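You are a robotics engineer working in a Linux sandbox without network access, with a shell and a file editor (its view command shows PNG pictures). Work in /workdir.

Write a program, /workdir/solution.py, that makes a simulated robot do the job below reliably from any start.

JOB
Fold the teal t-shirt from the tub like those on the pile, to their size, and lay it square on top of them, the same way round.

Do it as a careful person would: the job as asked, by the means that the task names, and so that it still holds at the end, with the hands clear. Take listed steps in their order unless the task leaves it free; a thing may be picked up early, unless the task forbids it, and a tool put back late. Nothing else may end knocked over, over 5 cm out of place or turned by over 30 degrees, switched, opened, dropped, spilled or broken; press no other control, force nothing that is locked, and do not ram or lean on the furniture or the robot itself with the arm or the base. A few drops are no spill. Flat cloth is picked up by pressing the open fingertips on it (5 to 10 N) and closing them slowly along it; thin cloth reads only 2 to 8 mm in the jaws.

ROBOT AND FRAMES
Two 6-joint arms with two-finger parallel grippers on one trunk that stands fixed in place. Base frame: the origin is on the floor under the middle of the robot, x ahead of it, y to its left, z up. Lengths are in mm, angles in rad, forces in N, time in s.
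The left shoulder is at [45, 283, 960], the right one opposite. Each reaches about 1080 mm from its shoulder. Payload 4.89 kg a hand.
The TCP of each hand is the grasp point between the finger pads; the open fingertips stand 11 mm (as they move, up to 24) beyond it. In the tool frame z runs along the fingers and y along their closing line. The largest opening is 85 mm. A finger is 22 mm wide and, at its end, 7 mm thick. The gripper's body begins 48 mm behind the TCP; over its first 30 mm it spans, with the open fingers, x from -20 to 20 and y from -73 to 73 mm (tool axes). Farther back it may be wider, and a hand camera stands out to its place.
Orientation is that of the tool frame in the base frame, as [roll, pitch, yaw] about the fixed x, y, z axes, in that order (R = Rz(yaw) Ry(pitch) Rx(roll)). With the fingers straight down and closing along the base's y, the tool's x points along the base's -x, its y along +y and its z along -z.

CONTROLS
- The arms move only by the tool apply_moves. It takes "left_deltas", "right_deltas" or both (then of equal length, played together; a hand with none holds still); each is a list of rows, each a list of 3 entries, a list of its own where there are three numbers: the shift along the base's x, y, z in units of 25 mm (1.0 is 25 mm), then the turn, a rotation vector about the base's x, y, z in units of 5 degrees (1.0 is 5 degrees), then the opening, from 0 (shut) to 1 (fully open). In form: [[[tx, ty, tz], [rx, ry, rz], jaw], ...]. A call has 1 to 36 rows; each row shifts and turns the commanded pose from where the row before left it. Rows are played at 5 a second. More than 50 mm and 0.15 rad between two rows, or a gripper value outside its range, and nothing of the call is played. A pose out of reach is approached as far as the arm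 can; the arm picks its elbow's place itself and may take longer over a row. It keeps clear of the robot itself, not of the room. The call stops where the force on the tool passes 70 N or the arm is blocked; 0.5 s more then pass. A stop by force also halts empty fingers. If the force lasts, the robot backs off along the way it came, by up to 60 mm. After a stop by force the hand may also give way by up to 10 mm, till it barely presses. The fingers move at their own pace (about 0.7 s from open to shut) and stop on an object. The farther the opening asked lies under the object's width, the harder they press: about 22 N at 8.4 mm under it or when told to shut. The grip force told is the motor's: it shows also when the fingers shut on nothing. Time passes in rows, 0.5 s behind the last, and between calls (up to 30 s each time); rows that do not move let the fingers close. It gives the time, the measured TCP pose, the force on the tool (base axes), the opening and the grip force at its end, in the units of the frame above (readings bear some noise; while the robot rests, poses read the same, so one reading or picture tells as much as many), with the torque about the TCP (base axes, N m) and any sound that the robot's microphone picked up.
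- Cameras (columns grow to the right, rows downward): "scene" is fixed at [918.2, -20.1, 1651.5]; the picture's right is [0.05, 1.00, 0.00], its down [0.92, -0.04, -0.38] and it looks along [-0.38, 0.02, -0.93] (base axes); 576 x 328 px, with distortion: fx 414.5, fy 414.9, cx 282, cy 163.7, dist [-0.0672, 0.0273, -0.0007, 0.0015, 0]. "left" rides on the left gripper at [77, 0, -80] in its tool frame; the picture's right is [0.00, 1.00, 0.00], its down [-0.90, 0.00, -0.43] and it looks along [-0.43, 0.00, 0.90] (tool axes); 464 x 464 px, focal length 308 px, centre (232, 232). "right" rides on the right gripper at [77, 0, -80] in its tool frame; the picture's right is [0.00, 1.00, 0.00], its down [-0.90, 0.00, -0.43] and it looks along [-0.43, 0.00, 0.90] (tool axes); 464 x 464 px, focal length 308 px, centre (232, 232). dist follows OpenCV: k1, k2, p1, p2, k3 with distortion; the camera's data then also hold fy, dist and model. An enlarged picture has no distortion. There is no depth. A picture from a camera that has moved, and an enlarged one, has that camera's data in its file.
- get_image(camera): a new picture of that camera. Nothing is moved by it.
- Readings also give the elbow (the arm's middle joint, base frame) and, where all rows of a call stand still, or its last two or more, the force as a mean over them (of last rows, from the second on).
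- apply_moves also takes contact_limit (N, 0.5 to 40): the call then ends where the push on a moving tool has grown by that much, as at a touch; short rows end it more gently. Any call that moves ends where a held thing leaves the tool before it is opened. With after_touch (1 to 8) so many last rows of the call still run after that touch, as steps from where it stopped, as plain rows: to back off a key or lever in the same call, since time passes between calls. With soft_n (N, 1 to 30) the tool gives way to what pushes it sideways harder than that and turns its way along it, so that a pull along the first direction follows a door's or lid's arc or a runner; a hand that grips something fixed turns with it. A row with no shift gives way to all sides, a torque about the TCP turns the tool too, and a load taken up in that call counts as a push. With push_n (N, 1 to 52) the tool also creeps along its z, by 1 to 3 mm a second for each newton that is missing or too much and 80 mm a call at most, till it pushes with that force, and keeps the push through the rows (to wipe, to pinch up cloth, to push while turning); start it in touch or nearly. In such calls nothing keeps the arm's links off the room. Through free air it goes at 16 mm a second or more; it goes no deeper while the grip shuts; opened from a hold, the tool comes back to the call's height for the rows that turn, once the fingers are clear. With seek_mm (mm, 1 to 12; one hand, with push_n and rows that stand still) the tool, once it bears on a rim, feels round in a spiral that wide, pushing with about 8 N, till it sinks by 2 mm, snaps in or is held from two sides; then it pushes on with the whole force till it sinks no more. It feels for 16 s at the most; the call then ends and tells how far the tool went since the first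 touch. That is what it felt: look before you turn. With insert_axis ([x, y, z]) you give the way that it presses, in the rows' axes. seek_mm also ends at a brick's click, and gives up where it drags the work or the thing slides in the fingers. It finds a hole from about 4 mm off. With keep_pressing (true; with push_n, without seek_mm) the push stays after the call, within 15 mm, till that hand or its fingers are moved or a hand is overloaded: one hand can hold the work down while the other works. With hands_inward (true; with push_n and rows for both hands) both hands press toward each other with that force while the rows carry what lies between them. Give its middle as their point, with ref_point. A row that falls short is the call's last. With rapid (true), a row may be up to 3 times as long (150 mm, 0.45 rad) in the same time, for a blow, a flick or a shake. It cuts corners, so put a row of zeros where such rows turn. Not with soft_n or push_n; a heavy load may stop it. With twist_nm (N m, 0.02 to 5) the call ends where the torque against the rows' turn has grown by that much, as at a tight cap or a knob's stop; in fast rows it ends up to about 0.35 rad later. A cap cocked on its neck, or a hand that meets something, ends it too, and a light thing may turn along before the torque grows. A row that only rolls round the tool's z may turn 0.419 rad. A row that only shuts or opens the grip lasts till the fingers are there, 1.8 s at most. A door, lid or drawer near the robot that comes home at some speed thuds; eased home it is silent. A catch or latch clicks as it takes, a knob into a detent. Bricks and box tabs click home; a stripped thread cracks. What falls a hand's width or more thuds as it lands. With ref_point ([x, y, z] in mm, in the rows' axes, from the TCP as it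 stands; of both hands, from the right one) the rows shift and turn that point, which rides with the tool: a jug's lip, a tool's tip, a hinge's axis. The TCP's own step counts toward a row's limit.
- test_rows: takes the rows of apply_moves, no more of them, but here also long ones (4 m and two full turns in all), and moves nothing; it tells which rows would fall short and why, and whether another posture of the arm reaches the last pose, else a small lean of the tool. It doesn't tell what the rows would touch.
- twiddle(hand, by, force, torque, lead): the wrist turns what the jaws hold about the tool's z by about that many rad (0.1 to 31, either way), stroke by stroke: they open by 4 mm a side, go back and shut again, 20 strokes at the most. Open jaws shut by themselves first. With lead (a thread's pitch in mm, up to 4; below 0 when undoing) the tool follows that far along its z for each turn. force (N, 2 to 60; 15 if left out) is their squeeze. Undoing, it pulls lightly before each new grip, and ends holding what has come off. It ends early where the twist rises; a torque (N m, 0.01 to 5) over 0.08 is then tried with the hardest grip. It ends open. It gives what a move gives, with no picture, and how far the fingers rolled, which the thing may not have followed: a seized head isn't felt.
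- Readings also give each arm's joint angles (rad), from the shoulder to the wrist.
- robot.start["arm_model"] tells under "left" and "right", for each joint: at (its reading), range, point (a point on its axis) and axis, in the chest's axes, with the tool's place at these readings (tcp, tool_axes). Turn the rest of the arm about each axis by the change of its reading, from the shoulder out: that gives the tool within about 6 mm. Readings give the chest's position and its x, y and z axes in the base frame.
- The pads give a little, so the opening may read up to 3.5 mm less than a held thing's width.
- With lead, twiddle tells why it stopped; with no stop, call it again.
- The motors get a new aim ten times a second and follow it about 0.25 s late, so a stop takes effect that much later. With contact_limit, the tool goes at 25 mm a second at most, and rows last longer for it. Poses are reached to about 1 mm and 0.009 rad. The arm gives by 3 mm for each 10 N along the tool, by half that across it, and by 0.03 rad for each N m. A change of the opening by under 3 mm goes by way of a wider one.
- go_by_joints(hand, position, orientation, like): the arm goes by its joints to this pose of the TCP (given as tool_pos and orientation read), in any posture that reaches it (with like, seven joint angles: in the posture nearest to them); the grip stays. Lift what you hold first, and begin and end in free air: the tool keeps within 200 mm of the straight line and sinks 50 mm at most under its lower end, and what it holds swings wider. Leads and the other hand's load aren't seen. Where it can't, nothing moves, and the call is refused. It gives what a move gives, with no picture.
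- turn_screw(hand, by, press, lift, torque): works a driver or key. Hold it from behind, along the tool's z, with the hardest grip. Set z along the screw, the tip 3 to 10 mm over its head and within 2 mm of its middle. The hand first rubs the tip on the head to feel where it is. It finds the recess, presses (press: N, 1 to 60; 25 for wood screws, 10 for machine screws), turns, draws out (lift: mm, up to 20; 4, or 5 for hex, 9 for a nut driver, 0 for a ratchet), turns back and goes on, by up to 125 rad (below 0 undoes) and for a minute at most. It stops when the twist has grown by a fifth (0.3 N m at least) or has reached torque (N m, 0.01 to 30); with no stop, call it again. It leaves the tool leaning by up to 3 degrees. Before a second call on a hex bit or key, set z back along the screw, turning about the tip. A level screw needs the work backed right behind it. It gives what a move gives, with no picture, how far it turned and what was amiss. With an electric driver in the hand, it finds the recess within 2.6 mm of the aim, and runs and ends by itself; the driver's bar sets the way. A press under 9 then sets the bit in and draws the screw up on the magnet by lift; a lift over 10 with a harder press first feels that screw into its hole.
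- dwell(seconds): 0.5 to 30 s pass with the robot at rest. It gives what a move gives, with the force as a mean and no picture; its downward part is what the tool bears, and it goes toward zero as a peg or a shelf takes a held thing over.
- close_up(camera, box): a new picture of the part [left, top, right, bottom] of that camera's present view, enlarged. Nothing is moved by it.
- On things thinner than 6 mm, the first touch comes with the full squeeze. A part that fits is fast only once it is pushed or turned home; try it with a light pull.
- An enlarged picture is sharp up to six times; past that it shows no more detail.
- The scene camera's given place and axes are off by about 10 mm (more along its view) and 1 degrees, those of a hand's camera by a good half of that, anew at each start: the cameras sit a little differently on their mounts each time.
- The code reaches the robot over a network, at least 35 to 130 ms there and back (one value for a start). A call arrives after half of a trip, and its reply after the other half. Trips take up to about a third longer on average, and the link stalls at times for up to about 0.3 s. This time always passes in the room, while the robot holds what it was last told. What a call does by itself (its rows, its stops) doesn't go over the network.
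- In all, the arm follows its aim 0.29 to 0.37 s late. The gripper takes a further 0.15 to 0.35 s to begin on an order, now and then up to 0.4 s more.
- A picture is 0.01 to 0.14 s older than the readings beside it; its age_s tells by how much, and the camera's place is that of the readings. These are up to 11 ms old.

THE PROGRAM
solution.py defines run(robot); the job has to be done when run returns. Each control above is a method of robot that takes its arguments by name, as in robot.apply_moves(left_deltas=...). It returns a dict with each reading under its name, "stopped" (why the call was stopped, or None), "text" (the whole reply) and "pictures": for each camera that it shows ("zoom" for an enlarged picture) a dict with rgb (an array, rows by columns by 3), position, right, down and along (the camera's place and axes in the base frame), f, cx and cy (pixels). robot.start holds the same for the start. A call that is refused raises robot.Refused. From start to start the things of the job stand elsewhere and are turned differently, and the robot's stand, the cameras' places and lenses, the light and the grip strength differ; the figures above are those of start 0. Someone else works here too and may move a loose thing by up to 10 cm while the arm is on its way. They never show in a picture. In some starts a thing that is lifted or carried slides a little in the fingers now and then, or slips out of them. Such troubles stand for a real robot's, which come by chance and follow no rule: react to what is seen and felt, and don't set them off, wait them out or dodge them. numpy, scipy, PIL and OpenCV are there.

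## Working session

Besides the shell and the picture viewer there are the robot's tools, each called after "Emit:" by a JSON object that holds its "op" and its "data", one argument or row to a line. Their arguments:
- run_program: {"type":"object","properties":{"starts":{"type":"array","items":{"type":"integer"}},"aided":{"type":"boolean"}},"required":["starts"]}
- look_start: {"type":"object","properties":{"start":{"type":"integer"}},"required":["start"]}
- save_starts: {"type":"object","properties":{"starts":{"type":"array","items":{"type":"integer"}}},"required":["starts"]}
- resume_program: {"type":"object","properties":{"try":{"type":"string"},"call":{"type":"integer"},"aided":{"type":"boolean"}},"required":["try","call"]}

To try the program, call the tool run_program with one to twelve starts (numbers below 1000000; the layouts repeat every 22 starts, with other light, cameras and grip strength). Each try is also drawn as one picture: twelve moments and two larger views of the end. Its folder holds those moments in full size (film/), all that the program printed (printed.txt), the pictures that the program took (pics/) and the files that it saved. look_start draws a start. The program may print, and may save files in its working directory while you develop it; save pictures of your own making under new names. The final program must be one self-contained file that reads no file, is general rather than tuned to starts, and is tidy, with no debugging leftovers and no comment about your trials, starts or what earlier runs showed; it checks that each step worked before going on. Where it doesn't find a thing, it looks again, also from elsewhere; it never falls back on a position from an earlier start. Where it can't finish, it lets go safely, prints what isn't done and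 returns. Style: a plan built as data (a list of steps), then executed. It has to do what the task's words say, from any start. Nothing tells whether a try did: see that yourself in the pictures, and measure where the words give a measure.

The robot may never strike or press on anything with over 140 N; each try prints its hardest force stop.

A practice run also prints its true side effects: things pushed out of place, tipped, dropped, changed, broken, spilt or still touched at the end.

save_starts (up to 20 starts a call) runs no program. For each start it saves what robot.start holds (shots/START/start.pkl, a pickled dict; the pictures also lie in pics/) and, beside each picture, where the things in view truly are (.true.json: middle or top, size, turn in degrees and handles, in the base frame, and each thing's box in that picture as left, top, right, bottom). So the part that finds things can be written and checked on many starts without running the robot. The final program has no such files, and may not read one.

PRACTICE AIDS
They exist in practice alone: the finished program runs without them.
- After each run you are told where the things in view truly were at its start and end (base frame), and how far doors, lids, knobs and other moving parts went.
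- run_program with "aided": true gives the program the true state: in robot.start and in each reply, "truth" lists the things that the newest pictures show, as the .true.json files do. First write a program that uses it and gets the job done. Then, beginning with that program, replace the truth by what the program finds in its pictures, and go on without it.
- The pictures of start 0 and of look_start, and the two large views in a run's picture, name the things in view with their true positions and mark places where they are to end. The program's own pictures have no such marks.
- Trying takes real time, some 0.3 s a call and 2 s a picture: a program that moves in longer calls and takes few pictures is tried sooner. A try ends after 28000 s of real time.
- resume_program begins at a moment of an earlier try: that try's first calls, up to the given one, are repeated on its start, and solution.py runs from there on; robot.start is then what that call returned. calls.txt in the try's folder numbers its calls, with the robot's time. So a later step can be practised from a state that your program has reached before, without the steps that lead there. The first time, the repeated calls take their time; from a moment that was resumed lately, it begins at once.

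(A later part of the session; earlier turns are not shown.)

```bash
cd /workdir/src; tail -c +29001 e_job.py; cat f_plan.py dev.py x_main.py
```

```text
# ---------------------------------------------------------------- the plan
# A step: what it does, how, and the step to go back to when it has not worked.

PLAN = [
    ("look over the table", Job.survey, Job.survey),
    ("feel the table", Job.feel_table, Job.survey),
    ("slide the tub aside", Job.park_tub, Job.park_tub),
    ("shake the shirt out", Job.shake_out, Job.shake_out),
    ("lay the shirt flat", Job.lay_flat, Job.shake_out),
    ("fold the far side in", Job.fold_far_side, Job.shake_out),
    ("fold the near side in", Job.fold_near_side, Job.shake_out),
    ("fold the shirt in half", Job.fold_in_half, Job.shake_out),
    ("bring the pile within reach", Job.fetch_pile, Job.fetch_pile),
    ("lay the shirt on the pile", Job.stack, Job.stack),
]
CLEARING_UP = [
    ("put the pile back", Job.return_pile, Job.return_pile),
    ("put the tub back", Job.return_tub, Job.return_tub),
    ("take the hands clear", Job.stand_back, Job.stand_back),
]


def carry_out(job, steps, retries):
    """Runs the steps in order and gives the names of those that are not done."""
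    actions, index = [action for _, action, _ in steps], 0
    while index < len(steps):
        name, action, fallback = steps[index]
        try:
            action(job)
            index += 1
        except (Trouble, job.robot.Refused) as trouble:
            print(f"Could not {name}: {trouble}")
            job.recover()
            if not retries:
                break
            retries, index = retries - 1, actions.index(fallback)
    return [name for name, _, _ in steps[index:]]


def run(robot):
    job = Job(robot)
    undone = carry_out(job, PLAN, RETRIES)
    for step in CLEARING_UP:
        undone += carry_out(job, [step], 1)
    print("Not done: " + "; ".join(undone) if undone else "The shirt lies folded on the pile.")


RETRIES = 8

# ---------------------------------------------------------------- development only
import time, pickle, traceback
T0=time.time()
def log(*a):
    with open('log.txt','a') as f: f.write(' '.join(map(str,a))+'\n')
class Spy:
    def __init__(s,robot):
        s.r=robot; s.start=robot.start; s.Refused=robot.Refused; s.n=0; s.truth=robot.start.get('truth')
    def shirt(s):
        for t in s.truth or []:
            if 'teal' in t['name']: return t
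    def tub(s):
        for t in s.truth or []:
            if 'tub' in t['name']: return t
    def pile(s): return [(t['name'][7:10],t['centre'],t.get('yaw'),t.get('size')) for t in s.truth or [] if 'folded' in t['name']]
    def sb(s):
        t=s.shirt()
        return '' if t is None else str((np.array(t['own_corners']+[t['neck']],int).tolist(),int(t['top_z']),t['lies_open'])).replace(' ','')
    def apply_moves(s,**kw):
        r=s.r.apply_moves(**kw); s.n+=1; s.truth=r.get('truth') or s.truth
        hs=[h for h in('left','right') if h+'_deltas' in kw]
        extra=[l[:150] for l in r['text'].split('\n')[1:] if ': [' not in l and '_width' not in l and 'grasp_f' not in l and not l.startswith('t: ')]
        log(f"#{s.n} t={r['t']} real={time.time()-T0:.0f} n={len(kw[hs[0]+'_deltas'])}",*[k for k in kw if 'deltas' not in k and k!='rapid'],*[f"{h[0]}={np.round(r[h+'_tool_pos']).astype(int).tolist()} F={np.round(r[h+'_force']).astype(int).tolist()} w={r[h+'_width']}".replace(', ',',') for h in hs],(r['stopped'] or '')[:60],*extra,s.sb())
        return r
    def get_image(s,camera):
        r=s.r.get_image(camera=camera); s.n+=1; s.truth=r.get('truth') or s.truth; log(f'#{s.n} pic {camera}'); return r
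    def close_up(s,camera,box):
        r=s.r.close_up(camera=camera,box=box); s.n+=1; s.truth=r.get('truth') or s.truth; log(f'#{s.n} zoom {camera}'); return r
POS={0: [589.8, 225.3, 1105.8], 1: [602.6, 201.7, 1040.3], 2: [536.4, 163.0, 1105.2], 3: [628.3, 174.5, 1070.3], 4: [594.2, 372.1, 1064.0], 5: [494.7, 430.7, 1089.5], 6: [622.2, 210.0, 1104.7], 7: [577.0, 420.2, 1087.1], 8: [570.7, 548.6, 1089.4], 9: [570.9, 311.9, 1012.9], 10: [639.9, 365.2, 1043.6], 11: [557.5, 318.2, 1062.0], 12: [488.9, 488.7, 1046.4], 13: [584.3, 327.6, 1095.8], 14: [506.2, 332.2, 1028.2], 15: [509.2, 234.2, 1095.6], 16: [652.2, 300.2, 1031.6], 17: [542.2, 142.6, 1069.4], 18: [511.4, 230.0, 1107.8], 19: [557.8, 54.7, 1069.7], 20: [532.6, 174.7, 1103.3], 21: [526.3, 323.5, 1019.4], 22: [673.8, 333.4, 1078.9], 23: [611.2, 199.0, 1024.4]}
def which(robot): return min(POS,key=lambda k:np.linalg.norm(np.array(POS[k])-robot.start['left_tool_pos']))

def print(*a): log('PRINT',*a)
def bx(b): return f"[{b.middle[0]:.0f},{b.middle[1]:.0f}] way {bearing(b.way):.1f} {b.length:.0f}x{b.width:.0f}"
def tell(b):
    try: st=[round(b.edge(s)[1]) for s in(1,-1)]
    except Exception: st=None
    log('BODY fill %.2f'%b.fill,bx(b.frame),'A',round(b.cloth.area/1e3),'blunt',[round(b.bluntness(s)) for s in(1,-1)],'stray',st,'slv',[round(b.sleeve(s)) for s in(1,-1)],'print',len(b.cloth.printed))
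def wrap(owner,name,before=None,after=None):
    f=getattr(owner,name) if owner else globals()[name]
    def g(*a,**k):
        if before: before(*a,**k)
        r=f(*a,**k)
        if after: after(r,*a,**k)
        return r
    setattr(owner,name,g) if owner else globals().__setitem__(name,g)
wrap(Body,'__init__',after=lambda r,b,*a:tell(b))
wrap(None,'box_round',after=lambda r,o,w:log('BOX',bx(r),'out',round(r.distance(o).max()),'extent',np.round(np.ptp(r.local(o),axis=0))))
wrap(Job,'see_top',after=lambda r,j:log('TOP local',np.round(j.pile.local(r[1].middle)),'turn',round(bearing(r[1].way)-bearing(j.pile.way),1),'red',r[0].red,'print',len(r[0].printed),j.robot.pile(),j.robot.shirt()))
wrap(Job,'see_pile',after=lambda r,j:log('PILE',bx(j.pile),j.robot.pile()))
wrap(Job,'feel_table',after=lambda r,j:log('TABLE',j.table.z,j.z,j.table.low,j.pile_top,j.length,j.width))
wrap(Job,'lay_by_a_side',before=lambda j,b:log('STAGE side',b.is_square(),b.face_up()))
_carry=carry_out
def carry_out(job,steps,retries):
    def staged(name,f):
        def g(j):
            log('STAGE',name,'t',j.arms.now['t'])
            if j.arms.now['t']>LIMIT and name.startswith(('shake','lay the shirt flat')): raise SystemExit
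            f(j)
        return g
    w={f:staged(n,f) for n,f,_ in steps}
    return _carry(job,[(n,w[f],w[b]) for n,f,b in steps],retries)
_run=run
LIMIT=260
def run(robot):
    k=which(robot); log('START',k); variant(k)
    try: _run(Spy(robot))
    except SystemExit: log('TIME LIMIT')
    except Exception: log(traceback.format_exc())
def variant(k):
    global HALF_YAW,EDGE_INSET,REDO,RETRIES
    i=[0,1,3,5,7,8,9,12,13,19,20,21,k].index(k)
    HALF_YAW=(90,0)[i//2%2]; EDGE_INSET=(14,24)[i%2]; REDO=(10,4); RETRIES=1
    log('VARIANT',HALF_YAW,EDGE_INSET)
```

```bash
cd /workdir; cat dry.py; echo ------; cat fake.py; echo -----; cat sheet.py; echo ----; cat films.py; ls runs/020_start0 runs/020_start0/pics; ls runs/019_start0
```

```text
"""kinematic stand-in with drawn pictures, to catch slips of the pen and reach problems before a real try"""
import sys,os,importlib.util,numpy as np,pickle,json,glob,cv2,inspect
from scipy.spatial.transform import Rotation as Rot
import lib; from viz import loadpic
sp=importlib.util.spec_from_file_location('s','solution.py'); S=importlib.util.module_from_spec(sp); sp.loader.exec_module(S)
import t_opt
TB=pickle.load(open('tb.pkl','rb'))
H=[(0,172),(270,160),(262,192),(340,245),(425,135),(467,55),(452,0)]
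TEE=np.array(H+[(a,-b) for a,b in H[::-1]],float)-(233,0)
def rect(l,w): return np.array([(-l,-w),(l,-w),(l,w),(-l,w)])/2
class Fake:
    class Refused(Exception): pass
    def __init__(s,k,script):
        s.k=k; s.script=script
        s.start=pickle.load(open(f'shots/{k}/start.pkl','rb')); s.st=dict(s.start); s.st['text']='t'; s.n=0; s.calls=0
        P=[loadpic(f) for f in sorted(glob.glob(f'runs/010_start{k}/pics/*_left.png'))[1:]]; s.P=P[:5]+[P[5],P[7]]+P[-2:]
        s.tub=S.Box(*TB[k]['tub'],240,190); s.shape=None; s.minsep=1e9
    def apply_moves(s,**kw):
        s.calls+=1; bad=set(); tr={}; LK={}; clr=99; wall=99
        for h in('left','right'):
            rows=kw.get(h+'_deltas')
            p=np.array(s.st[h+'_tool_pos'],float);R=Rot.from_euler('xyz',s.st[h+'_orientation']);m=3 if kw.get('rapid') else 1
            tr[h]=[p-R.apply([0,0,240])]
            LK[h]=[t_opt.links2(h,p,R.as_matrix())]
            if rows is None: continue
            assert 1<=len(rows)<=36; json.dumps(rows)
            if kw.get('contact_limit',9)<=3 and len(kw)>2: rows=rows[:len(rows)//3]
            q0=lib.ik(h,p,R.as_matrix()); tr[h]=[]; LK[h]=[]
            for d,w,j in rows:
                assert np.linalg.norm(d)*25<=50*m and np.radians(np.linalg.norm(w)*5)<=.15*m and 0<=j<=1,(d,w,j)
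                p+=np.array(d)*25;R=Rot.from_rotvec(np.array(w)*5,degrees=True)*R; tr[h].append(p-R.apply([0,0,240]))
                r=lib.ik(h,p,R.as_matrix())
                LK[h].append(t_opt.links2(h,p,R.as_matrix())); wall=min(wall,TB[s.k]['high'][0]-(LK[h][-1][0][:,0]+LK[h][-1][1]).max())
                clr=min(clr,(p+R.apply([77,0,-85]))[2]-28-740,(p+R.apply([[a,b,-48] for a in(-20,20) for b in(-73,73)]))[:,2].min()-740)
                if r is None: bad.add((h,'none')); continue
                q,st=r
                for nm,c in dict(stretch=st>.99,q4=q[3]>2.8,q5=not -1.1<q[4]<4.7,q6=not .3<q[5]<2.84,q7=abs(q[6])>3.0 or (q0 and abs(q[6]-q0[0][6])>2),q2=not -1.6<q[1]<1.9,low=p[2]<750,near=p[0]<230).items():
                    if c: bad.add((h,nm))
                q0=r
            if kw.get('push_n'): p[2]-=6
            s.st['stopped']=None
            if s.stage.startswith('feel') and 'contact_limit' in kw: p[2]=751; s.st['stopped']='touch'
            s.st[h+'_tool_pos']=p.tolist();s.st[h+'_orientation']=R.as_euler('xyz').tolist();s.st[h+'_width']=max(4,j*85);n=len(rows)
        sep=np.linalg.norm(np.array(tr['left'])-np.array(tr['right']),axis=1).min()
        g=min(t_opt.gap2(LK['left'][min(i,len(LK['left'])-1)],LK['right'][min(i,len(LK['right'])-1)]) for i in range(n))
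        if g<35: bad.add(('gap',round(g)))
        if clr<15: bad.add(('table',round(clr)))
        if wall<50: bad.add(('wall',round(wall)))
        if bad: print(s.k,'call',s.calls,s.stage[:14],[f.function for f in inspect.stack()[1:8] if f.function not in('play','move','go','g','experiment','apply_moves','run','<module>')],bad,np.round(s.st['left_tool_pos']),np.round(s.st['right_tool_pos']))
        s.st['t']=round(s.st['t']+n*.2+.7+(1.8 if kw.get('push_n') else 0),1); return dict(s.st)
    def get_image(s,camera):
        s.n+=1
        if s.n<=len(s.P): return {'pictures':{camera:s.P[s.n-1]}}
        p=np.array(s.st[camera+'_tool_pos']);R=Rot.from_euler('xyz',s.st[camera+'_orientation'])
        c=dict(position=p+R.apply([77,0,-80]),right=R.apply([0,1,0]),down=R.apply([-.903,0,-.429]),along=R.apply([-.429,0,.903]),f=308.2,cx=232.,cy=232.)
        im=np.zeros((464,464,3),np.uint8); im[:]=(160,128,88)
        for xy,z,col in s.script(s,[f for f in inspect.stack()[1:16]]):
            cv2.fillPoly(im,[(np.nan_to_num(lib.project(c,np.c_[xy,np.full(len(xy),z)]))*8).astype(np.int32)],col,cv2.LINE_AA,3)
        c['rgb']=im; return {'pictures':{camera:c}}
TEAL=(60,140,135)
def put(B,xy): return np.array([B.point(*q) for q in xy])
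def script(s,stack):
    j=[f.frame.f_locals['self'] for f in stack if isinstance(f.frame.f_locals.get('self'),S.Job)][0]; W=j.work; T=j.table
    if any(f.function=='see_tub' for f in stack):
        if hasattr(j,'tub_park'): s.tub=S.Box(j.tub_park,(0,1),240,190)
        return [(put(s.tub,rect(240,190)),810,(230,230,230))]
    s.i+=1; L=S.left_of(W.way); st=s.stage; WH=(230,230,220); c=s.col; names=[f.function for f in stack]
    line=S.Box((max(T.low[0]+230,500)+60,T.low[1]+385),(110,530)); lz=np.array([(-240,0),(-100,60),(245,10),(245,-10),(-100,-60)])
    def tee(way,mid,up,lo=-999,hi=999,top=999):
        F=S.Box(mid,way); t=TEE.copy(); t[:,1]=t[:,1].clip(lo,hi); t[:,0]=t[:,0].clip(None,top)
        return [(put(F,t),744,TEAL)]+[(put(S.Box(F.point(97),way),rect(60,60)),744,WH)]*up
    if 'see_top' in names: return [(put(S.Box(j.pile.point(9,-9),S.heading(S.bearing(j.pile.way)+3)),rect(235,208)),788,TEAL),(put(j.pile,rect(60,60)),788,WH)]
    if 'see_pile' in names: return [(put(j.pile,rect(227,202)),j.pile_z,(200,60,50)),(put(S.Box(j.pile.point(-50),j.pile.way),rect(60,60)),j.pile_z,WH)]
    if st.startswith('shake'): return [([put(S.Box(TB[s.k]['shirt'],(1,1)),rect(200,150)),put(line,lz),put(line,lz)][s.i-1],744,TEAL)]
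    if st.startswith('lay the shirt flat'): return tee(W.way,W.point(45),0,top=125 if c==1 else 105)
    way=S.heading(-5+c*100); mid=W.point(5,35 if c==1 else -10)
    if st.startswith('side'): return tee(way,mid,0)
    if st.startswith('fold the far'): return tee(way,mid,0,*((-105,999) if c==1 else (-999,105)))
    if st.startswith('fold the near'): return tee(way,mid,0,-105,105)
    near=[f.frame.f_locals['near'] for f in stack if f.function=='see_packet'][0]; B=S.Box(near,j.strip.way)
    return [(put(B,rect(238,208)),754,TEAL)]+[(put(B,rect(60,60)),754,WH)]*(c==-1)
if __name__=='__main__':
  import time
  if os.path.exists('log.txt'): os.remove('log.txt')
  lg=S.log
  for k in map(int,sys.argv[1:]):
    f=Fake(abs(k)%100,script); f.stage=''; f.col=1 if k<100 else -1; f.i=0
    def log(*a):
        t=' '.join(map(str,a)); lg(*a)
        if t.startswith('STAGE'): f.stage=t[6:]; f.i=0
        if t.startswith('PRINT'): print(k,t)
        if 'Traceback' in t: print(t[-500:])
    S.log=log
    pl=S.Arms.plan
    def plan(a,routes):
        t=time.time(); r=pl(a,routes); lg('plan %.1fs'%(time.time()-t),'strain',a.strain(a.paired(r)).round(0).tolist())
        for h,p in r.items(): lg('   ',h[0],*[str(np.round(q).astype(int).tolist()).replace(' ','') for q in p])
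        return r
    S.Arms.plan=plan; t=time.time(); S.run(f); S.Arms.plan=pl; print(k,'t',f.st['t'],'pics',f.n,'cpu',round(time.time()-t))
------
"""kinematics-only stand-in for the robot, to catch slips of the pen before a real try"""
import pickle,json,numpy as np,sys
from scipy.spatial.transform import Rotation as Rot
class Fake:
    class Refused(Exception): pass
    def __init__(s,k):
        s.start=pickle.load(open(f'shots/{k}/start.pkl','rb')); s.start['truth']=json.load(open(f'shots/{k}/pics/000_scene.true.json'))['things']
        s.st=dict(s.start); s.st['text']='t'
    def apply_moves(s,**kw):
        for h in('left','right'):
            rows=kw.get(h+'_deltas')
            if rows is None: continue
            assert 1<=len(rows)<=36
            p=np.array(s.st[h+'_tool_pos'],float);R=Rot.from_euler('xyz',s.st[h+'_orientation']);m=3 if kw.get('rapid') else 1
            for d,w,j in rows:
                assert np.linalg.norm(d)*25<=50*m and np.radians(np.linalg.norm(w)*5)<=.15*m and 0<=j<=1,(d,w,j)
                p+=np.array(d)*25;R=Rot.from_rotvec(np.array(w)*5,degrees=True)*R
            s.st[h+'_tool_pos']=p.tolist();s.st[h+'_orientation']=R.as_euler('xyz').tolist();s.st[h+'_width']=max(4,j*85);n=len(rows)
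        s.st['t']=round(s.st['t']+n*.2+.6,1); return dict(s.st)
    def get_image(s,camera): return {'pictures':s.start['pictures']}
    def close_up(s,camera,box): return {'pictures':{'zoom':s.start['pictures'][camera]}}
-----
"""rows of top-down charts: python3 sheet.py RUN first count starts..."""
import sys,glob,pickle,numpy as np,cv2
from viz import loadpic,ortho
from mont import mont
def top(f,res=2.6,half=390,mid=None,z=744):
    c=loadpic(f)
    if mid is None:
        import lib; mid=lib.backproj(c,np.array([232,153.]),z)
    im=ortho(c,z,mid[0]-half,mid[0]+half-.01,mid[1]-half,mid[1]+half-.01,res)[...,::-1].copy()
    cv2.putText(im,f.split('_start')[1].replace('/pics','')[:-4],(3,12),0,.45,(0,255,255),1); return im
if __name__=='__main__':
    run,a,n=sys.argv[1],int(sys.argv[2]),int(sys.argv[3]); ims=[]
    for k in sys.argv[4:]:
        F=[f for f in sorted(glob.glob(f'runs/{run}_start{k}/pics/*.png')) if '000_' not in f and 'scene' not in f and 'zoom' not in f][a:][:n]
        r=[top(f) for f in F]; ims+=r+[np.zeros((300,300,3),np.uint8)]*(n-len(r))
    mont(ims,'pics/m.png',n)
----
import cv2,sys,numpy as np
run=sys.argv[1]; rows=[]
for k in sys.argv[2:]:
    im=cv2.imread(f'runs/{run}_start{k}/film.png'); t=[im[r*200:(r+1)*200,c*320+40:(c+1)*320] for r in(1,2) for c in range(4)]
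    t=[im[r*200:(r+1)*200,c*320:(c+1)*320] for r in(1,2) for c in range(4)][1:7]
    row=np.hstack(t).copy(); cv2.putText(row,k,(60,16),0,.6,(0,255,255),2); rows.append(row)
cv2.imwrite('pics/m.png',np.vstack(rows))
runs/020_start0:
calls.txt
film
film.png
log.txt
pics
printed.txt
solution.py

runs/020_start0/pics:
000_left.json
000_left.png
000_right.json
000_right.png
000_scene.json
000_scene.png
003_left.json
003_left.png
006_left.json
006_left.png
008_left.json
008_left.png
010_left.json
010_left.png
013_left.json
013_left.png
015_left.json
015_left.png
018_left.json
018_left.png
020_right.json
020_right.png
023_right.json
023_right.png
025_left.json
025_left.png
calls.txt
film.png
log.txt
printed.txt
solution.py
```

```bash
cd /workdir; for k in 0 1 3 5 7 8 9 12 13 19 20 21; do echo "=== $k"; grep -v '^#' runs/019_start$k/log.txt | cut -c1-190; done | head -330
```

```text
=== 0
START 0
VARIANT 90 14
STAGE look over the table t 0.0
BOX [473,824] way 2.0 228x202 out 6 extent [233. 209.]
STAGE feel the table t 26.1
STAGE slide the tub aside t 33.5
BOX [478,143] way 23.7 238x189 out 1 extent [241. 191.]
STAGE shake the shirt out t 49.3
STAGE lay the shirt flat t 118.2
BODY fill 0.83 [551,73] way 36.0 367x351 A 73 blunt [7, 21] stray [65, 7] slv [41, -144] print 82
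STAGE side False False
BODY fill 1.00 [582,35] way 90.0 392x336 A 140 blunt [16, 4] stray [1, 1] slv [100, 54] print 1429
STAGE side True True
BODY fill 0.98 [592,-57] way 87.0 452x342 A 155 blunt [48, 4] stray [6, 1] slv [121, 10] print 14
STAGE side True False
BODY fill 1.00 [583,-45] way 93.0 451x342 A 165 blunt [18, 14] stray [2, 1] slv [99, 89] print 1
STAGE fold the far side in t 200.2
BODY fill 0.88 [546,-50] way 92.7 461x270 A 124 blunt [21, 11] stray [1, 1] slv [47, -9] print 0
STAGE fold the near side in t 221.2
BODY fill 0.76 [567,-52] way 93.5 465x236 A 96 blunt [18, 10] stray [3, 1] slv [-34, -17] print 0
BOX [560,173] way 88.6 448x211 out 32 extent [469. 253.]
STAGE fold the shirt in half t 243.1
BOX [560,211] way 88.0 223x233 out 16 extent [240. 244.]
STAGE bring the pile within reach t 264.7
BOX [473,825] way 1.9 228x203 out 4 extent [233. 209.]
PILE [473,825] way 1.9 228x203 [('red', [474.0, 824.0, 771.0], -86.0, [215.0, 244.0, 21.0]), ('yel', [485.0, 831.0, 750.0], -89.0, [215.0, 244.0, 21.0])]
BOX [432,468] way -15.9 226x202 out 5 extent [232. 209.]
PILE [432,468] way -15.9 226x202 [('red', [432.0, 467.0, 771.0], -104.0, [215.0, 244.0, 21.0]), ('yel', [441.0, 461.0, 750.0], -107.0, [215.0, 244.0, 21.0])]
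STAGE lay the shirt on the pile t 294.2
BOX [560,211] way 87.8 223x234 out 16 extent [241. 244.]
BOX [432,470] way -12.8 245x237 out 20 extent [262. 270.]
TOP local [-1.  2.] turn 3.1 red 0 print 1414 [('red', [432.0, 467.0, 771.0], -104.0, [215.0, 244.0, 21.0]), ('yel', [441.0, 461.0, 750.0], -107.0, [215.0, 244.0, 21.0])] {'name': 'teal t-sh
STAGE put the pile back t 323.0
BOX [465,847] way 5.3 243x234 out 15 extent [261. 254.]
TOP local [-7. 22.] turn 3.3 red 636 print 1366 [('red', [467.0, 834.0, 771.0], -84.0, [215.0, 244.0, 21.0]), ('yel', [478.0, 833.0, 750.0], -86.0, [215.0, 244.0, 21.0])] {'name': 'teal t-sh
PILE [465,847] way 5.3 226x202 [('red', [467.0, 834.0, 771.0], -84.0, [215.0, 244.0, 21.0]), ('yel', [478.0, 833.0, 750.0], -86.0, [215.0, 244.0, 21.0])]
STAGE put the tub back t 349.8
BOX [903,497] way 90.3 238x170 out 2 extent [240. 171.]
STAGE take the hands clear t 366.3
PRINT The shirt lies folded on the pile.
=== 1
START 1
VARIANT 90 24
STAGE look over the table t 0.0
BOX [492,837] way 26.4 228x202 out 7 extent [232. 211.]
STAGE feel the table t 25.1
STAGE slide the tub aside t 32.5
BOX [443,90] way 10.2 236x189 out 4 extent [241. 192.]
STAGE shake the shirt out t 48.0
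STAGE lay the shirt flat t 118.6
BODY fill 0.90 [522,12] way 30.0 383x347 A 82 blunt [14, 39] stray [1, 33] slv [81, -119] print 7
STAGE side False False
BODY fill 1.00 [590,-19] way 96.0 401x339 A 138 blunt [19, 10] stray [2, 1] slv [70, 61] print 1352
STAGE side True True
BODY fill 1.00 [611,-110] way 96.0 458x338 A 163 blunt [17, 2] stray [1, 1] slv [111, 62] print 0
STAGE fold the far side in t 176.1
BODY fill 0.88 [588,-114] way 99.5 462x268 A 124 blunt [14, 17] stray [1, 4] slv [36, -11] print 1
STAGE fold the near side in t 191.9
BODY fill 0.70 [617,-112] way 100.6 469x217 A 96 blunt [19, 16] stray [5, 3] slv [23, -12] print 0
BOX [574,110] way 101.8 447x216 out 22 extent [487. 237.]
STAGE fold the shirt in half t 213.6
BOX [563,148] way 101.6 238x224 out 18 extent [258. 238.]
STAGE bring the pile within reach t 232.6
BOX [491,838] way 26.6 229x202 out 7 extent [233. 211.]
PILE [491,838] way 26.6 229x202 [('red', [490.0, 837.0, 771.0], -61.0, [215.0, 244.0, 21.0]), ('yel', [496.0, 846.0, 750.0], -64.0, [215.0, 244.0, 21.0])]
BOX [446,434] way -24.4 226x202 out 6 extent [233. 210.]
PILE [446,434] way -24.4 226x202 [('red', [446.0, 434.0, 771.0], -113.0, [215.0, 244.0, 21.0])]
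STAGE lay the shirt on the pile t 264.5
BOX [563,147] way 101.7 238x225 out 18 extent [259. 238.]
BOX [445,439] way -24.3 244x231 out 12 extent [263. 246.]
TOP local [-3.  4.] turn 0.1 red 684 print 1414 [('red', [445.0, 434.0, 771.0], -113.0, [215.0, 244.0, 21.0])] {'name': 'teal t-shirt', 'centre': [435.0, 442.0, 794.0], 'corners': [[290.0, 3
STAGE put the pile back t 286.9
BOX [465,852] way 29.3 245x230 out 12 extent [262. 243.]
TOP local [-17.  24.] turn 2.7 red 1656 print 1261 [('red', [475.0, 837.0, 771.0], -59.0, [215.0, 244.0, 21.0])] {'name': 'teal t-shirt', 'centre': [456.0, 851.0, 792.0], 'corners': [[314.0,
PILE [465,852] way 29.3 226x202 [('red', [475.0, 837.0, 771.0], -59.0, [215.0, 244.0, 21.0])]
STAGE put the tub back t 317.2
BOX [908,446] way 91.0 237x159 out 11 extent [240. 172.]
STAGE take the hands clear t 335.8
PRINT The shirt lies folded on the pile.
=== 3
START 3
VARIANT 0 14
STAGE look over the table t 0.0
BOX [463,769] way 18.7 228x202 out 7 extent [234. 211.]
STAGE feel the table t 23.8
STAGE slide the tub aside t 30.9
BOX [418,16] way 6.8 233x190 out 9 extent [245. 194.]
STAGE shake the shirt out t 47.2
STAGE lay the shirt flat t 129.1
BODY fill 0.80 [408,175] way -9.0 334x370 A 110 blunt [92, 4] stray [15, 25] slv [56, 117] print 1195
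STAGE side False True
BODY fill 0.80 [422,317] way -39.0 540x352 A 130 blunt [97, 2] stray [16, 13] slv [19, 12] print 0
STAGE side False False
BODY fill 0.86 [589,346] way -72.0 468x301 A 98 blunt [17, 32] stray [16, 119] slv [-48, -14] print 0
PRINT Could not lay the shirt flat: the shirt will not lie flat
STAGE shake the shirt out t 189.9
STAGE lay the shirt flat t 264.4
TIME LIMIT
=== 5
START 5
VARIANT 0 24
STAGE look over the table t 0.0
BOX [509,955] way -12.2 227x202 out 6 extent [233. 210.]
STAGE feel the table t 26.4
STAGE slide the tub aside t 33.8
BOX [487,321] way 16.9 239x189 out 2 extent [242. 192.]
STAGE shake the shirt out t 50.3
STAGE lay the shirt flat t 118.3
BODY fill 1.00 [443,364] way -3.0 319x349 A 113 blunt [11, 20] stray [1, 2] slv [88, 95] print 271
STAGE side True False
BODY fill 1.00 [622,124] way 96.0 465x336 A 166 blunt [12, 24] stray [1, 2] slv [92, 100] print 0
STAGE fold the far side in t 152.4
BODY fill 0.84 [596,120] way 96.2 472x267 A 119 blunt [16, 8] stray [1, 6] slv [47, -21] print 0
STAGE fold the near side in t 173.6
BODY fill 0.78 [608,120] way 98.4 475x246 A 103 blunt [4, 7] stray [2, 4] slv [3, -13] print 0
BOX [570,343] way 98.4 452x225 out 26 extent [478. 261.]
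STAGE fold the shirt in half t 199.0
BOX [582,221] way 96.2 208x245 out 19 extent [232. 270.]
STAGE bring the pile within reach t 222.7
BOX [509,956] way -12.3 227x203 out 6 extent [234. 211.]
PILE [509,956] way -12.3 227x203 [('red', [510.0, 954.0, 771.0], -101.0, [215.0, 244.0, 21.0]), ('yel', [520.0, 951.0, 750.0], -103.0, [215.0, 244.0, 21.0])]
BOX [424,469] way -15.9 226x202 out 5 extent [232. 209.]
PILE [424,469] way -15.9 226x202 [('red', [425.0, 469.0, 771.0], -104.0, [215.0, 244.0, 21.0]), ('yel', [433.0, 462.0, 750.0], -106.0, [215.0, 244.0, 21.0])]
STAGE lay the shirt on the pile t 258.0
BOX [582,221] way 96.2 209x245 out 19 extent [232. 270.]
BOX [432,474] way -13.0 220x250 out 12 extent [243. 270.]
TOP local [6. 7.] turn 2.9 red 752 print 1334 [('red', [425.0, 469.0, 771.0], -104.0, [215.0, 244.0, 21.0]), ('yel', [433.0, 462.0, 750.0], -106.0, [215.0, 244.0, 21.0])] {'name': 'teal t-sh
STAGE put the pile back t 279.7
BOX [499,884] way -12.4 219x242 out 12 extent [235. 258.]
TOP local [0. 9.] turn 0.5 red 1268 print 1236 [('red', [495.0, 870.0, 771.0], -99.0, [215.0, 244.0, 21.0]), ('yel', [504.0, 856.0, 750.0], -100.0, [215.0, 244.0, 21.0])] {'name': 'teal t-sh
PILE [499,884] way -12.4 226x202 [('red', [495.0, 870.0, 771.0], -99.0, [215.0, 244.0, 21.0]), ('yel', [504.0, 856.0, 750.0], -100.0, [215.0, 244.0, 21.0])]
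PRINT Could not put the pile back: the pile is not back in its place
STAGE put the pile back t 310.9
BOX [511,977] way -11.2 220x231 out 17 extent [235. 252.]
TOP local [-3. 33.] turn 1.1 red 1252 print 1170 [('red', [509.0, 970.0, 771.0], -98.0, [215.0, 244.0, 21.0]), ('yel', [518.0, 954.0, 750.0], -99.0, [215.0, 244.0, 21.0])] {'name': 'teal t-s
PILE [511,977] way -11.2 226x202 [('red', [509.0, 970.0, 771.0], -98.0, [215.0, 244.0, 21.0]), ('yel', [518.0, 954.0, 750.0], -99.0, [215.0, 244.0, 21.0])]
STAGE put the tub back t 325.6
BOX [899,645] way 90.6 239x172 out 3 extent [243. 174.]
STAGE take the hands clear t 341.2
PRINT The shirt lies folded on the pile.
=== 7
START 7
VARIANT 90 14
STAGE look over the table t 0.0
BOX [518,1123] way 8.3 226x202 out 7 extent [232. 211.]
STAGE feel the table t 26.4
STAGE slide the tub aside t 33.6
BOX [527,327] way -26.8 240x190 out 1 extent [242. 193.]
STAGE shake the shirt out t 51.1
STAGE lay the shirt flat t 123.0
BODY fill 0.88 [616,306] way 33.0 386x352 A 80 blunt [6, 50] stray [1, 30] slv [64, -131] print 34
STAGE side False False
BODY fill 0.99 [660,269] way 90.0 452x336 A 161 blunt [22, 0] stray [3, 1] slv [98, 100] print 1441
STAGE side True True
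BODY fill 0.93 [715,179] way 99.0 459x298 A 150 blunt [17, 22] stray [8, 2] slv [118, 86] print 1
PRINT Could not lay the shirt flat: the shirt will not lie flat
STAGE shake the shirt out t 183.2
STAGE lay the shirt flat t 260.8
TIME LIMIT
=== 8
START 8
VARIANT 90 24
STAGE look over the table t 0.0
BOX [433,1131] way -8.1 227x204 out 5 extent [234. 211.]
STAGE feel the table t 26.8
STAGE slide the tub aside t 34.4
BOX [412,339] way -22.3 240x190 out 2 extent [242. 193.]
STAGE shake the shirt out t 52.4
STAGE lay the shirt flat t 125.8
BODY fill 0.81 [601,689] way -87.0 517x315 A 116 blunt [18, 99] stray [3, 12] slv [-60, 54] print 562
STAGE side False False
BODY fill 1.00 [471,551] way -12.0 357x341 A 117 blunt [7, 8] stray [1, 1] slv [15, 69] print 32
STAGE side True False
BODY fill 0.98 [628,244] way 90.0 424x320 A 143 blunt [31, 18] stray [1, 1] slv [106, 56] print 0
STAGE side True False
BODY fill 0.98 [618,204] way 90.0 440x316 A 152 blunt [34, 18] stray [2, 1] slv [126, 72] print 0
STAGE fold the far side in t 216.0
BODY fill 0.88 [604,202] way 91.2 437x279 A 119 blunt [37, 6] stray [1, 3] slv [67, -31] print 0
STAGE fold the near side in t 236.6
BODY fill 0.77 [627,201] way 95.3 436x242 A 93 blunt [26, 3] stray [4, 2] slv [-39, -13] print 0
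BOX [611,410] way 95.3 418x215 out 25 extent [445. 256.]
STAGE fold the shirt in half t 256.0
BOX [620,289] way 98.3 205x246 out 25 extent [215. 274.]
STAGE bring the pile within reach t 274.9
BOX [434,1132] way -8.3 228x204 out 4 extent [234. 211.]
PILE [434,1132] way -8.3 228x204 [('red', [434.0, 1131.0, 771.0], -97.0, [215.0, 244.0, 21.0]), ('yel', [443.0, 1128.0, 750.0], -99.0, [215.0, 244.0, 21.0])]
BOX [409,535] way -15.2 226x202 out 6 extent [231. 210.]
PILE [409,535] way -15.2 226x202 [('red', [408.0, 535.0, 771.0], -103.0, [215.0, 244.0, 21.0]), ('yel', [418.0, 527.0, 750.0], -105.0, [215.0, 244.0, 21.0])]
STAGE lay the shirt on the pile t 314.2
BOX [620,289] way 98.3 205x246 out 25 extent [216. 274.]
BOX [417,532] way -13.6 221x232 out 15 extent [250. 251.]
TOP local [ 8. -0.] turn 1.6 red 120 print 1396 [('red', [408.0, 535.0, 771.0], -103.0, [215.0, 244.0, 21.0]), ('yel', [418.0, 527.0, 750.0], -105.0, [215.0, 244.0, 21.0])] {'name': 'teal t-
STAGE put the pile back t 341.5
BOX [450,1156] way -7.8 225x231 out 16 extent [249. 245.]
TOP local [13. 26.] turn 0.5 red 1548 print 1509 [('red', [443.0, 1137.0, 771.0], -95.0, [215.0, 244.0, 21.0]), ('yel', [451.0, 1132.0, 750.0], -94.0, [215.0, 244.0, 21.0])] {'name': 'teal t
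PILE [450,1156] way -7.8 226x202 [('red', [443.0, 1137.0, 771.0], -95.0, [215.0, 244.0, 21.0]), ('yel', [451.0, 1132.0, 750.0], -94.0, [215.0, 244.0, 21.0])]
STAGE put the tub back t 377.4
BOX [897,745] way -89.5 240x172 out 2 extent [242. 173.]
STAGE take the hands clear t 394.3
PRINT The shirt lies folded on the pile.
=== 9
START 9
VARIANT 0 14
STAGE look over the table t 0.0
BOX [557,1018] way 6.3 227x202 out 7 extent [233. 211.]
STAGE feel the table t 25.8
STAGE slide the tub aside t 32.9
BOX [591,315] way 18.3 236x190 out 6 extent [243. 195.]
STAGE shake the shirt out t 47.8
STAGE lay the shirt flat t 123.4
BODY fill 0.80 [515,427] way -6.0 319x366 A 108 blunt [96, 9] stray [17, 27] slv [47, 132] print 1170
STAGE side False True
BODY fill 0.81 [499,563] way -39.0 511x349 A 123 blunt [100, 5] stray [18, 12] slv [32, -7] print 0
STAGE side False False
BODY fill 0.84 [671,627] way -72.0 494x347 A 112 blunt [34, 31] stray [15, 57] slv [-71, -10] print 0
PRINT Could not lay the shirt flat: the shirt will not lie flat
STAGE shake the shirt out t 179.9
STAGE lay the shirt flat t 260.4
TIME LIMIT
=== 12
START 12
VARIANT 0 24
STAGE look over the table t 0.0
BOX [492,1128] way -13.9 226x202 out 6 extent [232. 210.]
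STAGE feel the table t 26.6
STAGE slide the tub aside t 34.1
BOX [486,402] way -0.0 240x190 out 2 extent [244. 190.]
STAGE shake the shirt out t 50.5
STAGE lay the shirt flat t 122.0
BODY fill 1.01 [383,455] way -3.0 361x349 A 135 blunt [6, 2] stray [1, 1] slv [104, 89] print 3
STAGE side True False
BODY fill 1.00 [610,216] way 90.0 456x332 A 162 blunt [16, 14] stray [1, 2] slv [110, 86] print 0
STAGE fold the far side in t 158.9
BODY fill 0.84 [584,217] way 90.4 456x271 A 116 blunt [16, 12] stray [1, 14] slv [62, -35] print 0
STAGE fold the near side in t 180.2
BODY fill 0.83 [584,214] way 91.4 458x272 A 104 blunt [14, 12] stray [1, 14] slv [-5, -34] print 0
BOX [571,432] way 91.5 434x241 out 30 extent [463. 282.]
STAGE fold the shirt in half t 206.8
BOX [579,313] way 89.9 218x254 out 18 extent [240. 276.]
PRINT Could not fold the shirt in half: the folded shirt has not the pile's size
STAGE shake the shirt out t 230.8
STAGE lay the shirt flat t 310.3
TIME LIMIT
=== 13
START 13
VARIANT 90 14
STAGE look over the table t 0.0
BOX [582,839] way 14.1 229x204 out 7 extent [233. 213.]
STAGE feel the table t 25.6
STAGE slide the tub aside t 32.5
BOX [573,138] way 29.8 241x191 out 1 extent [243. 192.]
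STAGE shake the shirt out t 47.6
STAGE lay the shirt flat t 121.8
BODY fill 1.00 [438,215] way -3.0 370x348 A 137 blunt [6, 9] stray [1, 2] slv [103, 97] print 0
STAGE side True False
BODY fill 1.00 [691,-25] way 96.0 455x343 A 165 blunt [8, 25] stray [1, 3] slv [92, 93] print 0
STAGE fold the far side in t 149.4
BODY fill 0.86 [651,-29] way 94.8 461x263 A 120 blunt [17, 2] stray [1, 2] slv [39, -6] print 0
STAGE fold the near side in t 170.6
BODY fill 0.82 [663,-33] way 95.2 464x246 A 106 blunt [9, 5] stray [1, 3] slv [-10, -10] print 0
BOX [643,191] way 96.3 448x235 out 16 extent [469. 250.]
STAGE fold the shirt in half t 190.6
BOX [630,211] way 96.1 233x253 out 15 extent [253. 266.]
STAGE bring the pile within reach t 213.2
BOX [581,839] way 14.5 229x204 out 5 extent [234. 212.]
PILE [581,839] way 14.5 229x204 [('red', [583.0, 839.0, 771.0], -73.0, [215.0, 244.0, 21.0]), ('yel', [592.0, 852.0, 750.0], -76.0, [215.0, 244.0, 21.0])]
BOX [495,473] way -26.7 227x204 out 5 extent [233. 211.]
PILE [495,473] way -26.7 227x204 [('red', [497.0, 473.0, 771.0], -115.0, [215.0, 244.0, 21.0]), ('yel', [505.0, 474.0, 750.0], -117.0, [215.0, 244.0, 21.0])]
STAGE lay the shirt on the pile t 244.9
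BOX [630,212] way 96.2 235x253 out 14 extent [252. 267.]
BOX [491,475] way -27.8 252x245 out 13 extent [266. 269.]
TOP local [-5.  1.] turn -1.1 red 0 print 1540 [('red', [497.0, 473.0, 771.0], -115.0, [215.0, 244.0, 21.0]), ('yel', [505.0, 474.0, 750.0], -117.0, [215.0, 244.0, 21.0])] {'name': 'teal t-s
STAGE put the pile back t 266.9
BOX [566,851] way 15.9 252x241 out 15 extent [264. 258.]
TOP local [-12.  16.] turn 1.5 red 0 print 1544 [('red', [573.0, 845.0, 771.0], -73.0, [215.0, 244.0, 21.0]), ('yel', [584.0, 849.0, 750.0], -75.0, [215.0, 244.0, 21.0])] {'name': 'teal t-sh
PILE [566,851] way 15.9 227x204 [('red', [573.0, 845.0, 771.0], -73.0, [215.0, 244.0, 21.0]), ('yel', [584.0, 849.0, 750.0], -75.0, [215.0, 244.0, 21.0])]
STAGE put the tub back t 295.1
BOX [987,497] way 89.9 240x180 out 2 extent [242. 180.]
STAGE take the hands clear t 310.8
PRINT The shirt lies folded on the pile.
=== 19
START 19
VARIANT 90 24
STAGE look over the table t 0.0
BOX [381,683] way -14.7 228x202 out 5 extent [234. 210.]
STAGE feel the table t 24.8
STAGE slide the tub aside t 32.1
BOX [375,-73] way -35.6 239x190 out 4 extent [241. 195.]
STAGE shake the shirt out t 48.1
STAGE lay the shirt flat t 122.7
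BODY fill 0.82 [561,-143] way 39.0 381x324 A 68 blunt [15, 8] stray [67, 11] slv [54, -192] print 77
STAGE side False False
BODY fill 1.00 [572,-168] way 87.0 463x331 A 154 blunt [16, 10] stray [3, 2] slv [107, 21] print 1119
STAGE side True True
BODY fill 1.00 [592,-257] way 90.0 448x316 A 149 blunt [29, 6] stray [6, 2] slv [120, 42] print 0
STAGE fold the far side in t 189.4
BODY fill 0.87 [578,-263] way 93.5 455x270 A 122 blunt [23, 11] stray [6, 3] slv [56, -23] print 0
STAGE fold the near side in t 206.8
BODY fill 0.75 [600,-266] way 97.9 458x246 A 99 blunt [40, 24] stray [11, 2] slv [-36, -3] print 0
BOX [579,-41] way 94.1 437x231 out 17 extent [468. 252.]
STAGE fold the shirt in half t 228.8
BOX [573,8] way 98.0 228x248 out 19 extent [242. 269.]
STAGE bring the pile within reach t 247.7
BOX [381,685] way -15.0 227x203 out 4 extent [233. 210.]
PILE [381,685] way -15.0 227x203 [('red', [382.0, 684.0, 771.0], -104.0, [215.0, 244.0, 21.0]), ('yel', [391.0, 682.0, 750.0], -106.0, [215.0, 244.0, 21.0])]
BOX [426,391] way 13.5 227x203 out 6 extent [233. 211.]
PILE [426,391] way 13.5 227x203 [('red', [425.0, 391.0, 771.0], -74.0, [215.0, 244.0, 21.0]), ('yel', [437.0, 401.0, 750.0], -76.0, [215.0, 244.0, 21.0])]
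STAGE lay the shirt on the pile t 275.2
BOX [573,8] way 98.0 228x248 out 19 extent [243. 268.]
BOX [429,386] way 11.9 248x250 out 14 extent [264. 266.]
TOP local [ 2. -6.] turn -1.6 red 0 print 1490 [] {'name': 'teal t-shirt', 'centre': [420.0, 384.0, 789.0], 'corners': [[290.0, 481.0, 802.0], [352.0, 228.0, 779.0], [528.0, 262.0, 746.0], [
STAGE put the pile back t 304.3
BOX [383,694] way -16.5 251x252 out 16 extent [269. 265.]
TOP local [-0.  9.] turn -1.5 red 0 print 1459 [] {'name': 'teal t-shirt', 'centre': [376.0, 696.0, 787.0], 'corners': [[240.0, 595.0, 777.0], [413.0, 540.0, 745.0], [530.0, 763.0, 771.0], [
PILE [383,694] way -16.5 227x203 []
STAGE put the tub back t 329.6
BOX [866,297] way -87.6 238x150 out 4 extent [241. 157.]
STAGE take the hands clear t 346.5
PRINT The shirt lies folded on the pile.
=== 20
START 20
VARIANT 0 14
STAGE look over the table t 0.0
BOX [453,738] way 10.0 228x202 out 8 extent [233. 212.]
STAGE feel the table t 23.5
STAGE slide the tub aside t 30.6
BOX [422,6] way -18.8 241x191 out 2 extent [244. 194.]
STAGE shake the shirt out t 46.1
STAGE lay the shirt flat t 114.8
```

View /workdir/runs/019_start1/film.png

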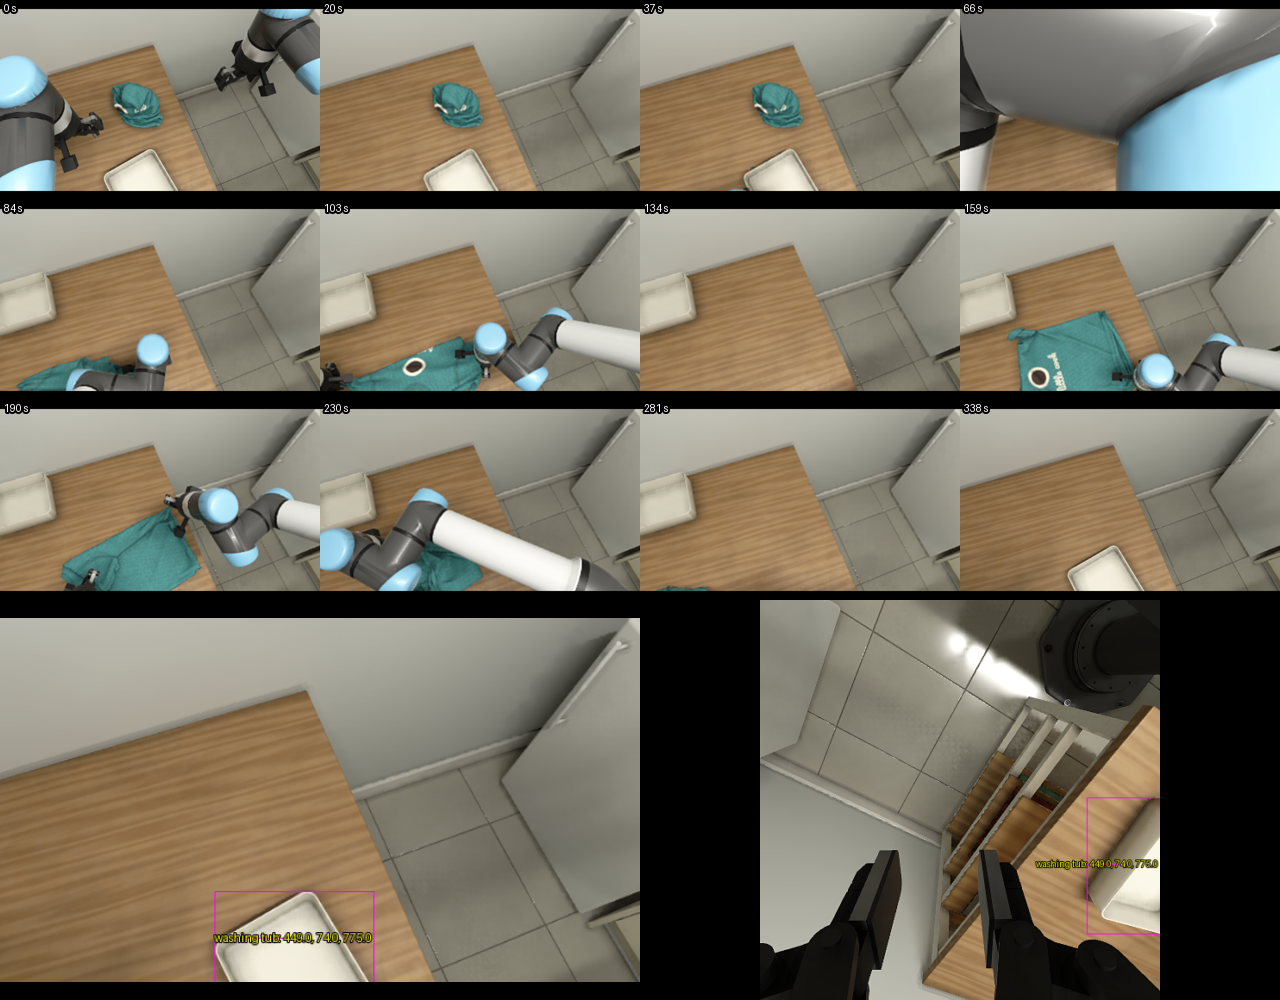

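```bash
cd /workdir; grep -n -A32 'STAGE fold the far' runs/019_start13/log.txt | cut -c1-260; grep 'TOP local' runs/019_start13/log.txt
```

```text
77:STAGE fold the far side in t 149.4
78-#65 t=152.2 real=1306 n=9 l=[900,321,817] F=[0,1,0] w=42.7 r=[833,-4,822] F=[-1,0,1] w=43.1  ([[830,-20,742],[534,-42,742],[404,276,741],[903,320,764],[646,416,742]],769,0.91)
79-#66 t=153.5 real=1313 n=3 l=[898,326,772] F=[1,0,0] w=42.7 r=[831,-6,770] F=[0,0,0] w=43.1  ([[830,-21,742],[534,-42,742],[404,276,741],[902,326,763],[646,416,742]],767,0.91)
80-#67 t=162.4 real=1445 n=7 push_n l=[900,327,768] F=[-2,0,7] w=3.9 r=[831,-5,765] F=[-2,-1,10] w=4.1  ([[837,-14,743],[541,-44,742],[410,284,741],[900,327,759],[659,417,742]],767,0.89)
81-#68 t=165.8 real=1497 n=13 l=[630,304,777] F=[0,-1,1] w=3.9 r=[758,-7,775] F=[0,0,-1] w=4.1  ([[774,-18,760],[541,-44,742],[410,284,741],[633,305,767],[655,419,742]],778,0.67)
82-#69 t=168.3 real=1526 n=6 l=[599,301,891] F=[0,1,0] w=34.1 r=[727,-11,891] F=[-1,0,0] w=34.2  ([[789,-16,748],[541,-43,742],[410,284,741],[599,310,769],[655,419,742]],778,0.68)
83-#70 t=170.6 real=1530 n=8 l=[692,199,1216] F=[0,0,0] w=84.7 r=[431,-361,1101] F=[0,0,0] w=34.2  ([[789,-16,748],[541,-43,742],[410,284,741],[599,310,769],[655,419,742]],778,0.68)
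84-#71 pic left
85-BODY fill 0.86 [651,-29] way 94.8 461x263 A 120 blunt [17, 2] stray [1, 2] slv [39, -6] print 0
86-STAGE fold the near side in t 170.6
87-#72 t=172.9 real=1534 n=7 l=[458,325,815] F=[1,-1,1] w=42.7 r=[543,-34,818] F=[0,0,1] w=42.7  ([[789,-16,748],[541,-43,742],[410,284,741],[599,310,769],[655,419,742]],778,0.68)
88-#73 t=174.2 real=1541 n=3 l=[458,326,774] F=[-1,0,1] w=42.7 r=[542,-37,773] F=[0,0,0] w=42.7  ([[789,-16,748],[541,-44,742],[410,284,741],[598,310,769],[655,419,742]],778,0.68)
89-#74 t=183.3 real=1647 n=7 push_n l=[460,325,767] F=[-2,0,13] w=3.7 r=[542,-36,765] F=[-1,-1,8] w=2.3  ([[791,-15,748],[541,-37,741],[418,305,741],[597,309,769],[649,417,742]],778,0.67)
90-#75 t=185.9 real=1681 n=8 l=[595,334,777] F=[0,1,0] w=3.7 r=[580,-29,776] F=[0,1,0] w=2.3  ([[791,-15,748],[566,-35,756],[531,352,759],[599,310,764],[650,419,742]],775,0.57)
91-#76 t=188.4 real=1705 n=6 l=[624,336,893] F=[0,0,-1] w=34.2 r=[609,-26,893] F=[-1,-1,0] w=34.5  ([[792,-15,748],[551,-46,742],[529,347,762],[599,308,769],[650,419,742]],778,0.59)
92-#77 t=190.6 real=1708 n=7 l=[683,204,1215] F=[0,0,0] w=85.1 r=[430,-360,1101] F=[0,0,0] w=34.5  ([[792,-15,748],[551,-46,742],[529,347,762],[599,308,769],[650,419,742]],778,0.59)
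93-#78 pic left
94-BODY fill 0.82 [663,-33] way 95.2 464x246 A 106 blunt [9, 5] stray [1, 3] slv [-10, -10] print 0
95-BOX [643,191] way 96.3 448x235 out 16 extent [469. 250.]
96-STAGE fold the shirt in half t 190.6
97-#79 t=193.1 real=1712 n=7 l=[761,-3,820] F=[1,0,0] w=42.3 r=[569,-32,821] F=[0,0,1] w=42.1  ([[792,-15,748],[551,-46,742],[529,347,762],[599,308,769],[650,419,742]],778,0.59)
98-#80 t=194.4 real=1721 n=3 l=[762,-2,773] F=[0,0,0] w=42.3 r=[568,-30,771] F=[0,1,1] w=42.1  ([[793,-16,742],[549,-46,742],[529,347,762],[599,308,769],[650,419,742]],778,0.59)
99-#81 t=203.1 real=1840 n=7 push_n l=[762,-2,769] F=[0,0,6] w=8.9 r=[568,-30,767] F=[-1,1,6] w=4.6  ([[797,-12,756],[550,-42,743],[525,334,763],[597,287,769],[646,413,742]],778,0.59)
100-#82 t=207.8 real=1911 n=19 l=[728,302,783] F=[0,-1,1] w=3.0 r=[532,282,785] F=[0,0,1] w=4.1  ([[761,294,779],[522,263,765],[518,259,749],[595,223,762],[637,333,742]],792,0.31)
101-#83 t=210.5 real=1940 n=7 l=[727,332,899] F=[0,0,0] w=34.4 r=[526,308,900] F=[-1,0,0] w=34.1  ([[764,311,748],[519,303,764],[518,257,748],[595,221,763],[637,333,742]],787,0.33)
102-#84 t=213.2 real=1944 n=10 l=[676,200,1111] F=[0,1,-1] w=85.2 r=[431,-356,1104] F=[0,-1,0] w=34.1  ([[764,311,748],[519,303,764],[518,257,748],[595,221,763],[637,333,742]],787,0.33)
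103-#85 pic left
104-BOX [630,211] way 96.1 233x253 out 15 extent [253. 266.]
105-STAGE bring the pile within reach t 213.2
106-#86 t=216.7 real=1950 n=9 l=[612,864,1111] F=[-1,-1,0] w=85.2 r=[429,-362,1102] F=[0,0,0] w=34.1  ([[764,311,748],[519,303,764],[518,257,748],[595,221,763],[637,333,742]],787,0.33)
107-#87 pic left
108-BOX [581,839] way 14.5 229x204 out 5 extent [234. 212.]
109-PILE [581,839] way 14.5 229x204 [('red', [583.0, 839.0, 771.0], -73.0, [215.0, 244.0, 21.0]), ('yel', [592.0, 852.0, 750.0], -76.0, [215.0, 244.0, 21.0])]
TOP local [-5.  1.] turn -1.1 red 0 print 1540 [('red', [497.0, 473.0, 771.0], -115.0, [215.0, 244.0, 21.0]), ('yel', [505.0, 474.0, 750.0], -117.0, [215.0, 244.0, 21.0])] {'name': 'teal t-shirt', 'centre': [484.0, 484.0, 789.0], 'corners': [[335.0, 413.0, 783.0], [562.0, 342.0, 788.0], [654.0, 512.0, 773.0], [439.0, 632.0, 781.0]], 'top_z': 812.0, 'own_corners': [[601.0, 589.0, 742.0], [470.0, 364.0, 765.0], [469.0, 356.0, 769.0], [511.0, 444.0, 792.0]], 'lies_open': 0.36, 'neck': [619.0, 436.0, 772.0]}
TOP local [-12.  16.] turn 1.5 red 0 print 1544 [('red', [573.0, 845.0, 771.0], -73.0, [215.0, 244.0, 21.0]), ('yel', [584.0, 849.0, 750.0], -75.0, [215.0, 244.0, 21.0])] {'name': 'teal t-shirt', 'centre': [555.0, 856.0, 788.0], 'corners': [[422.0, 934.0, 767.0], [492.0, 702.0, 781.0], [709.0, 809.0, 789.0], [657.0, 992.0, 763.0]], 'top_z': 813.0, 'own_corners': [[602.0, 973.0, 742.0], [630.0, 750.0, 773.0], [633.0, 746.0, 779.0], [600.0, 845.0, 790.0]], 'lies_open': 0.35, 'neck': [685.0, 916.0, 770.0]}
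```

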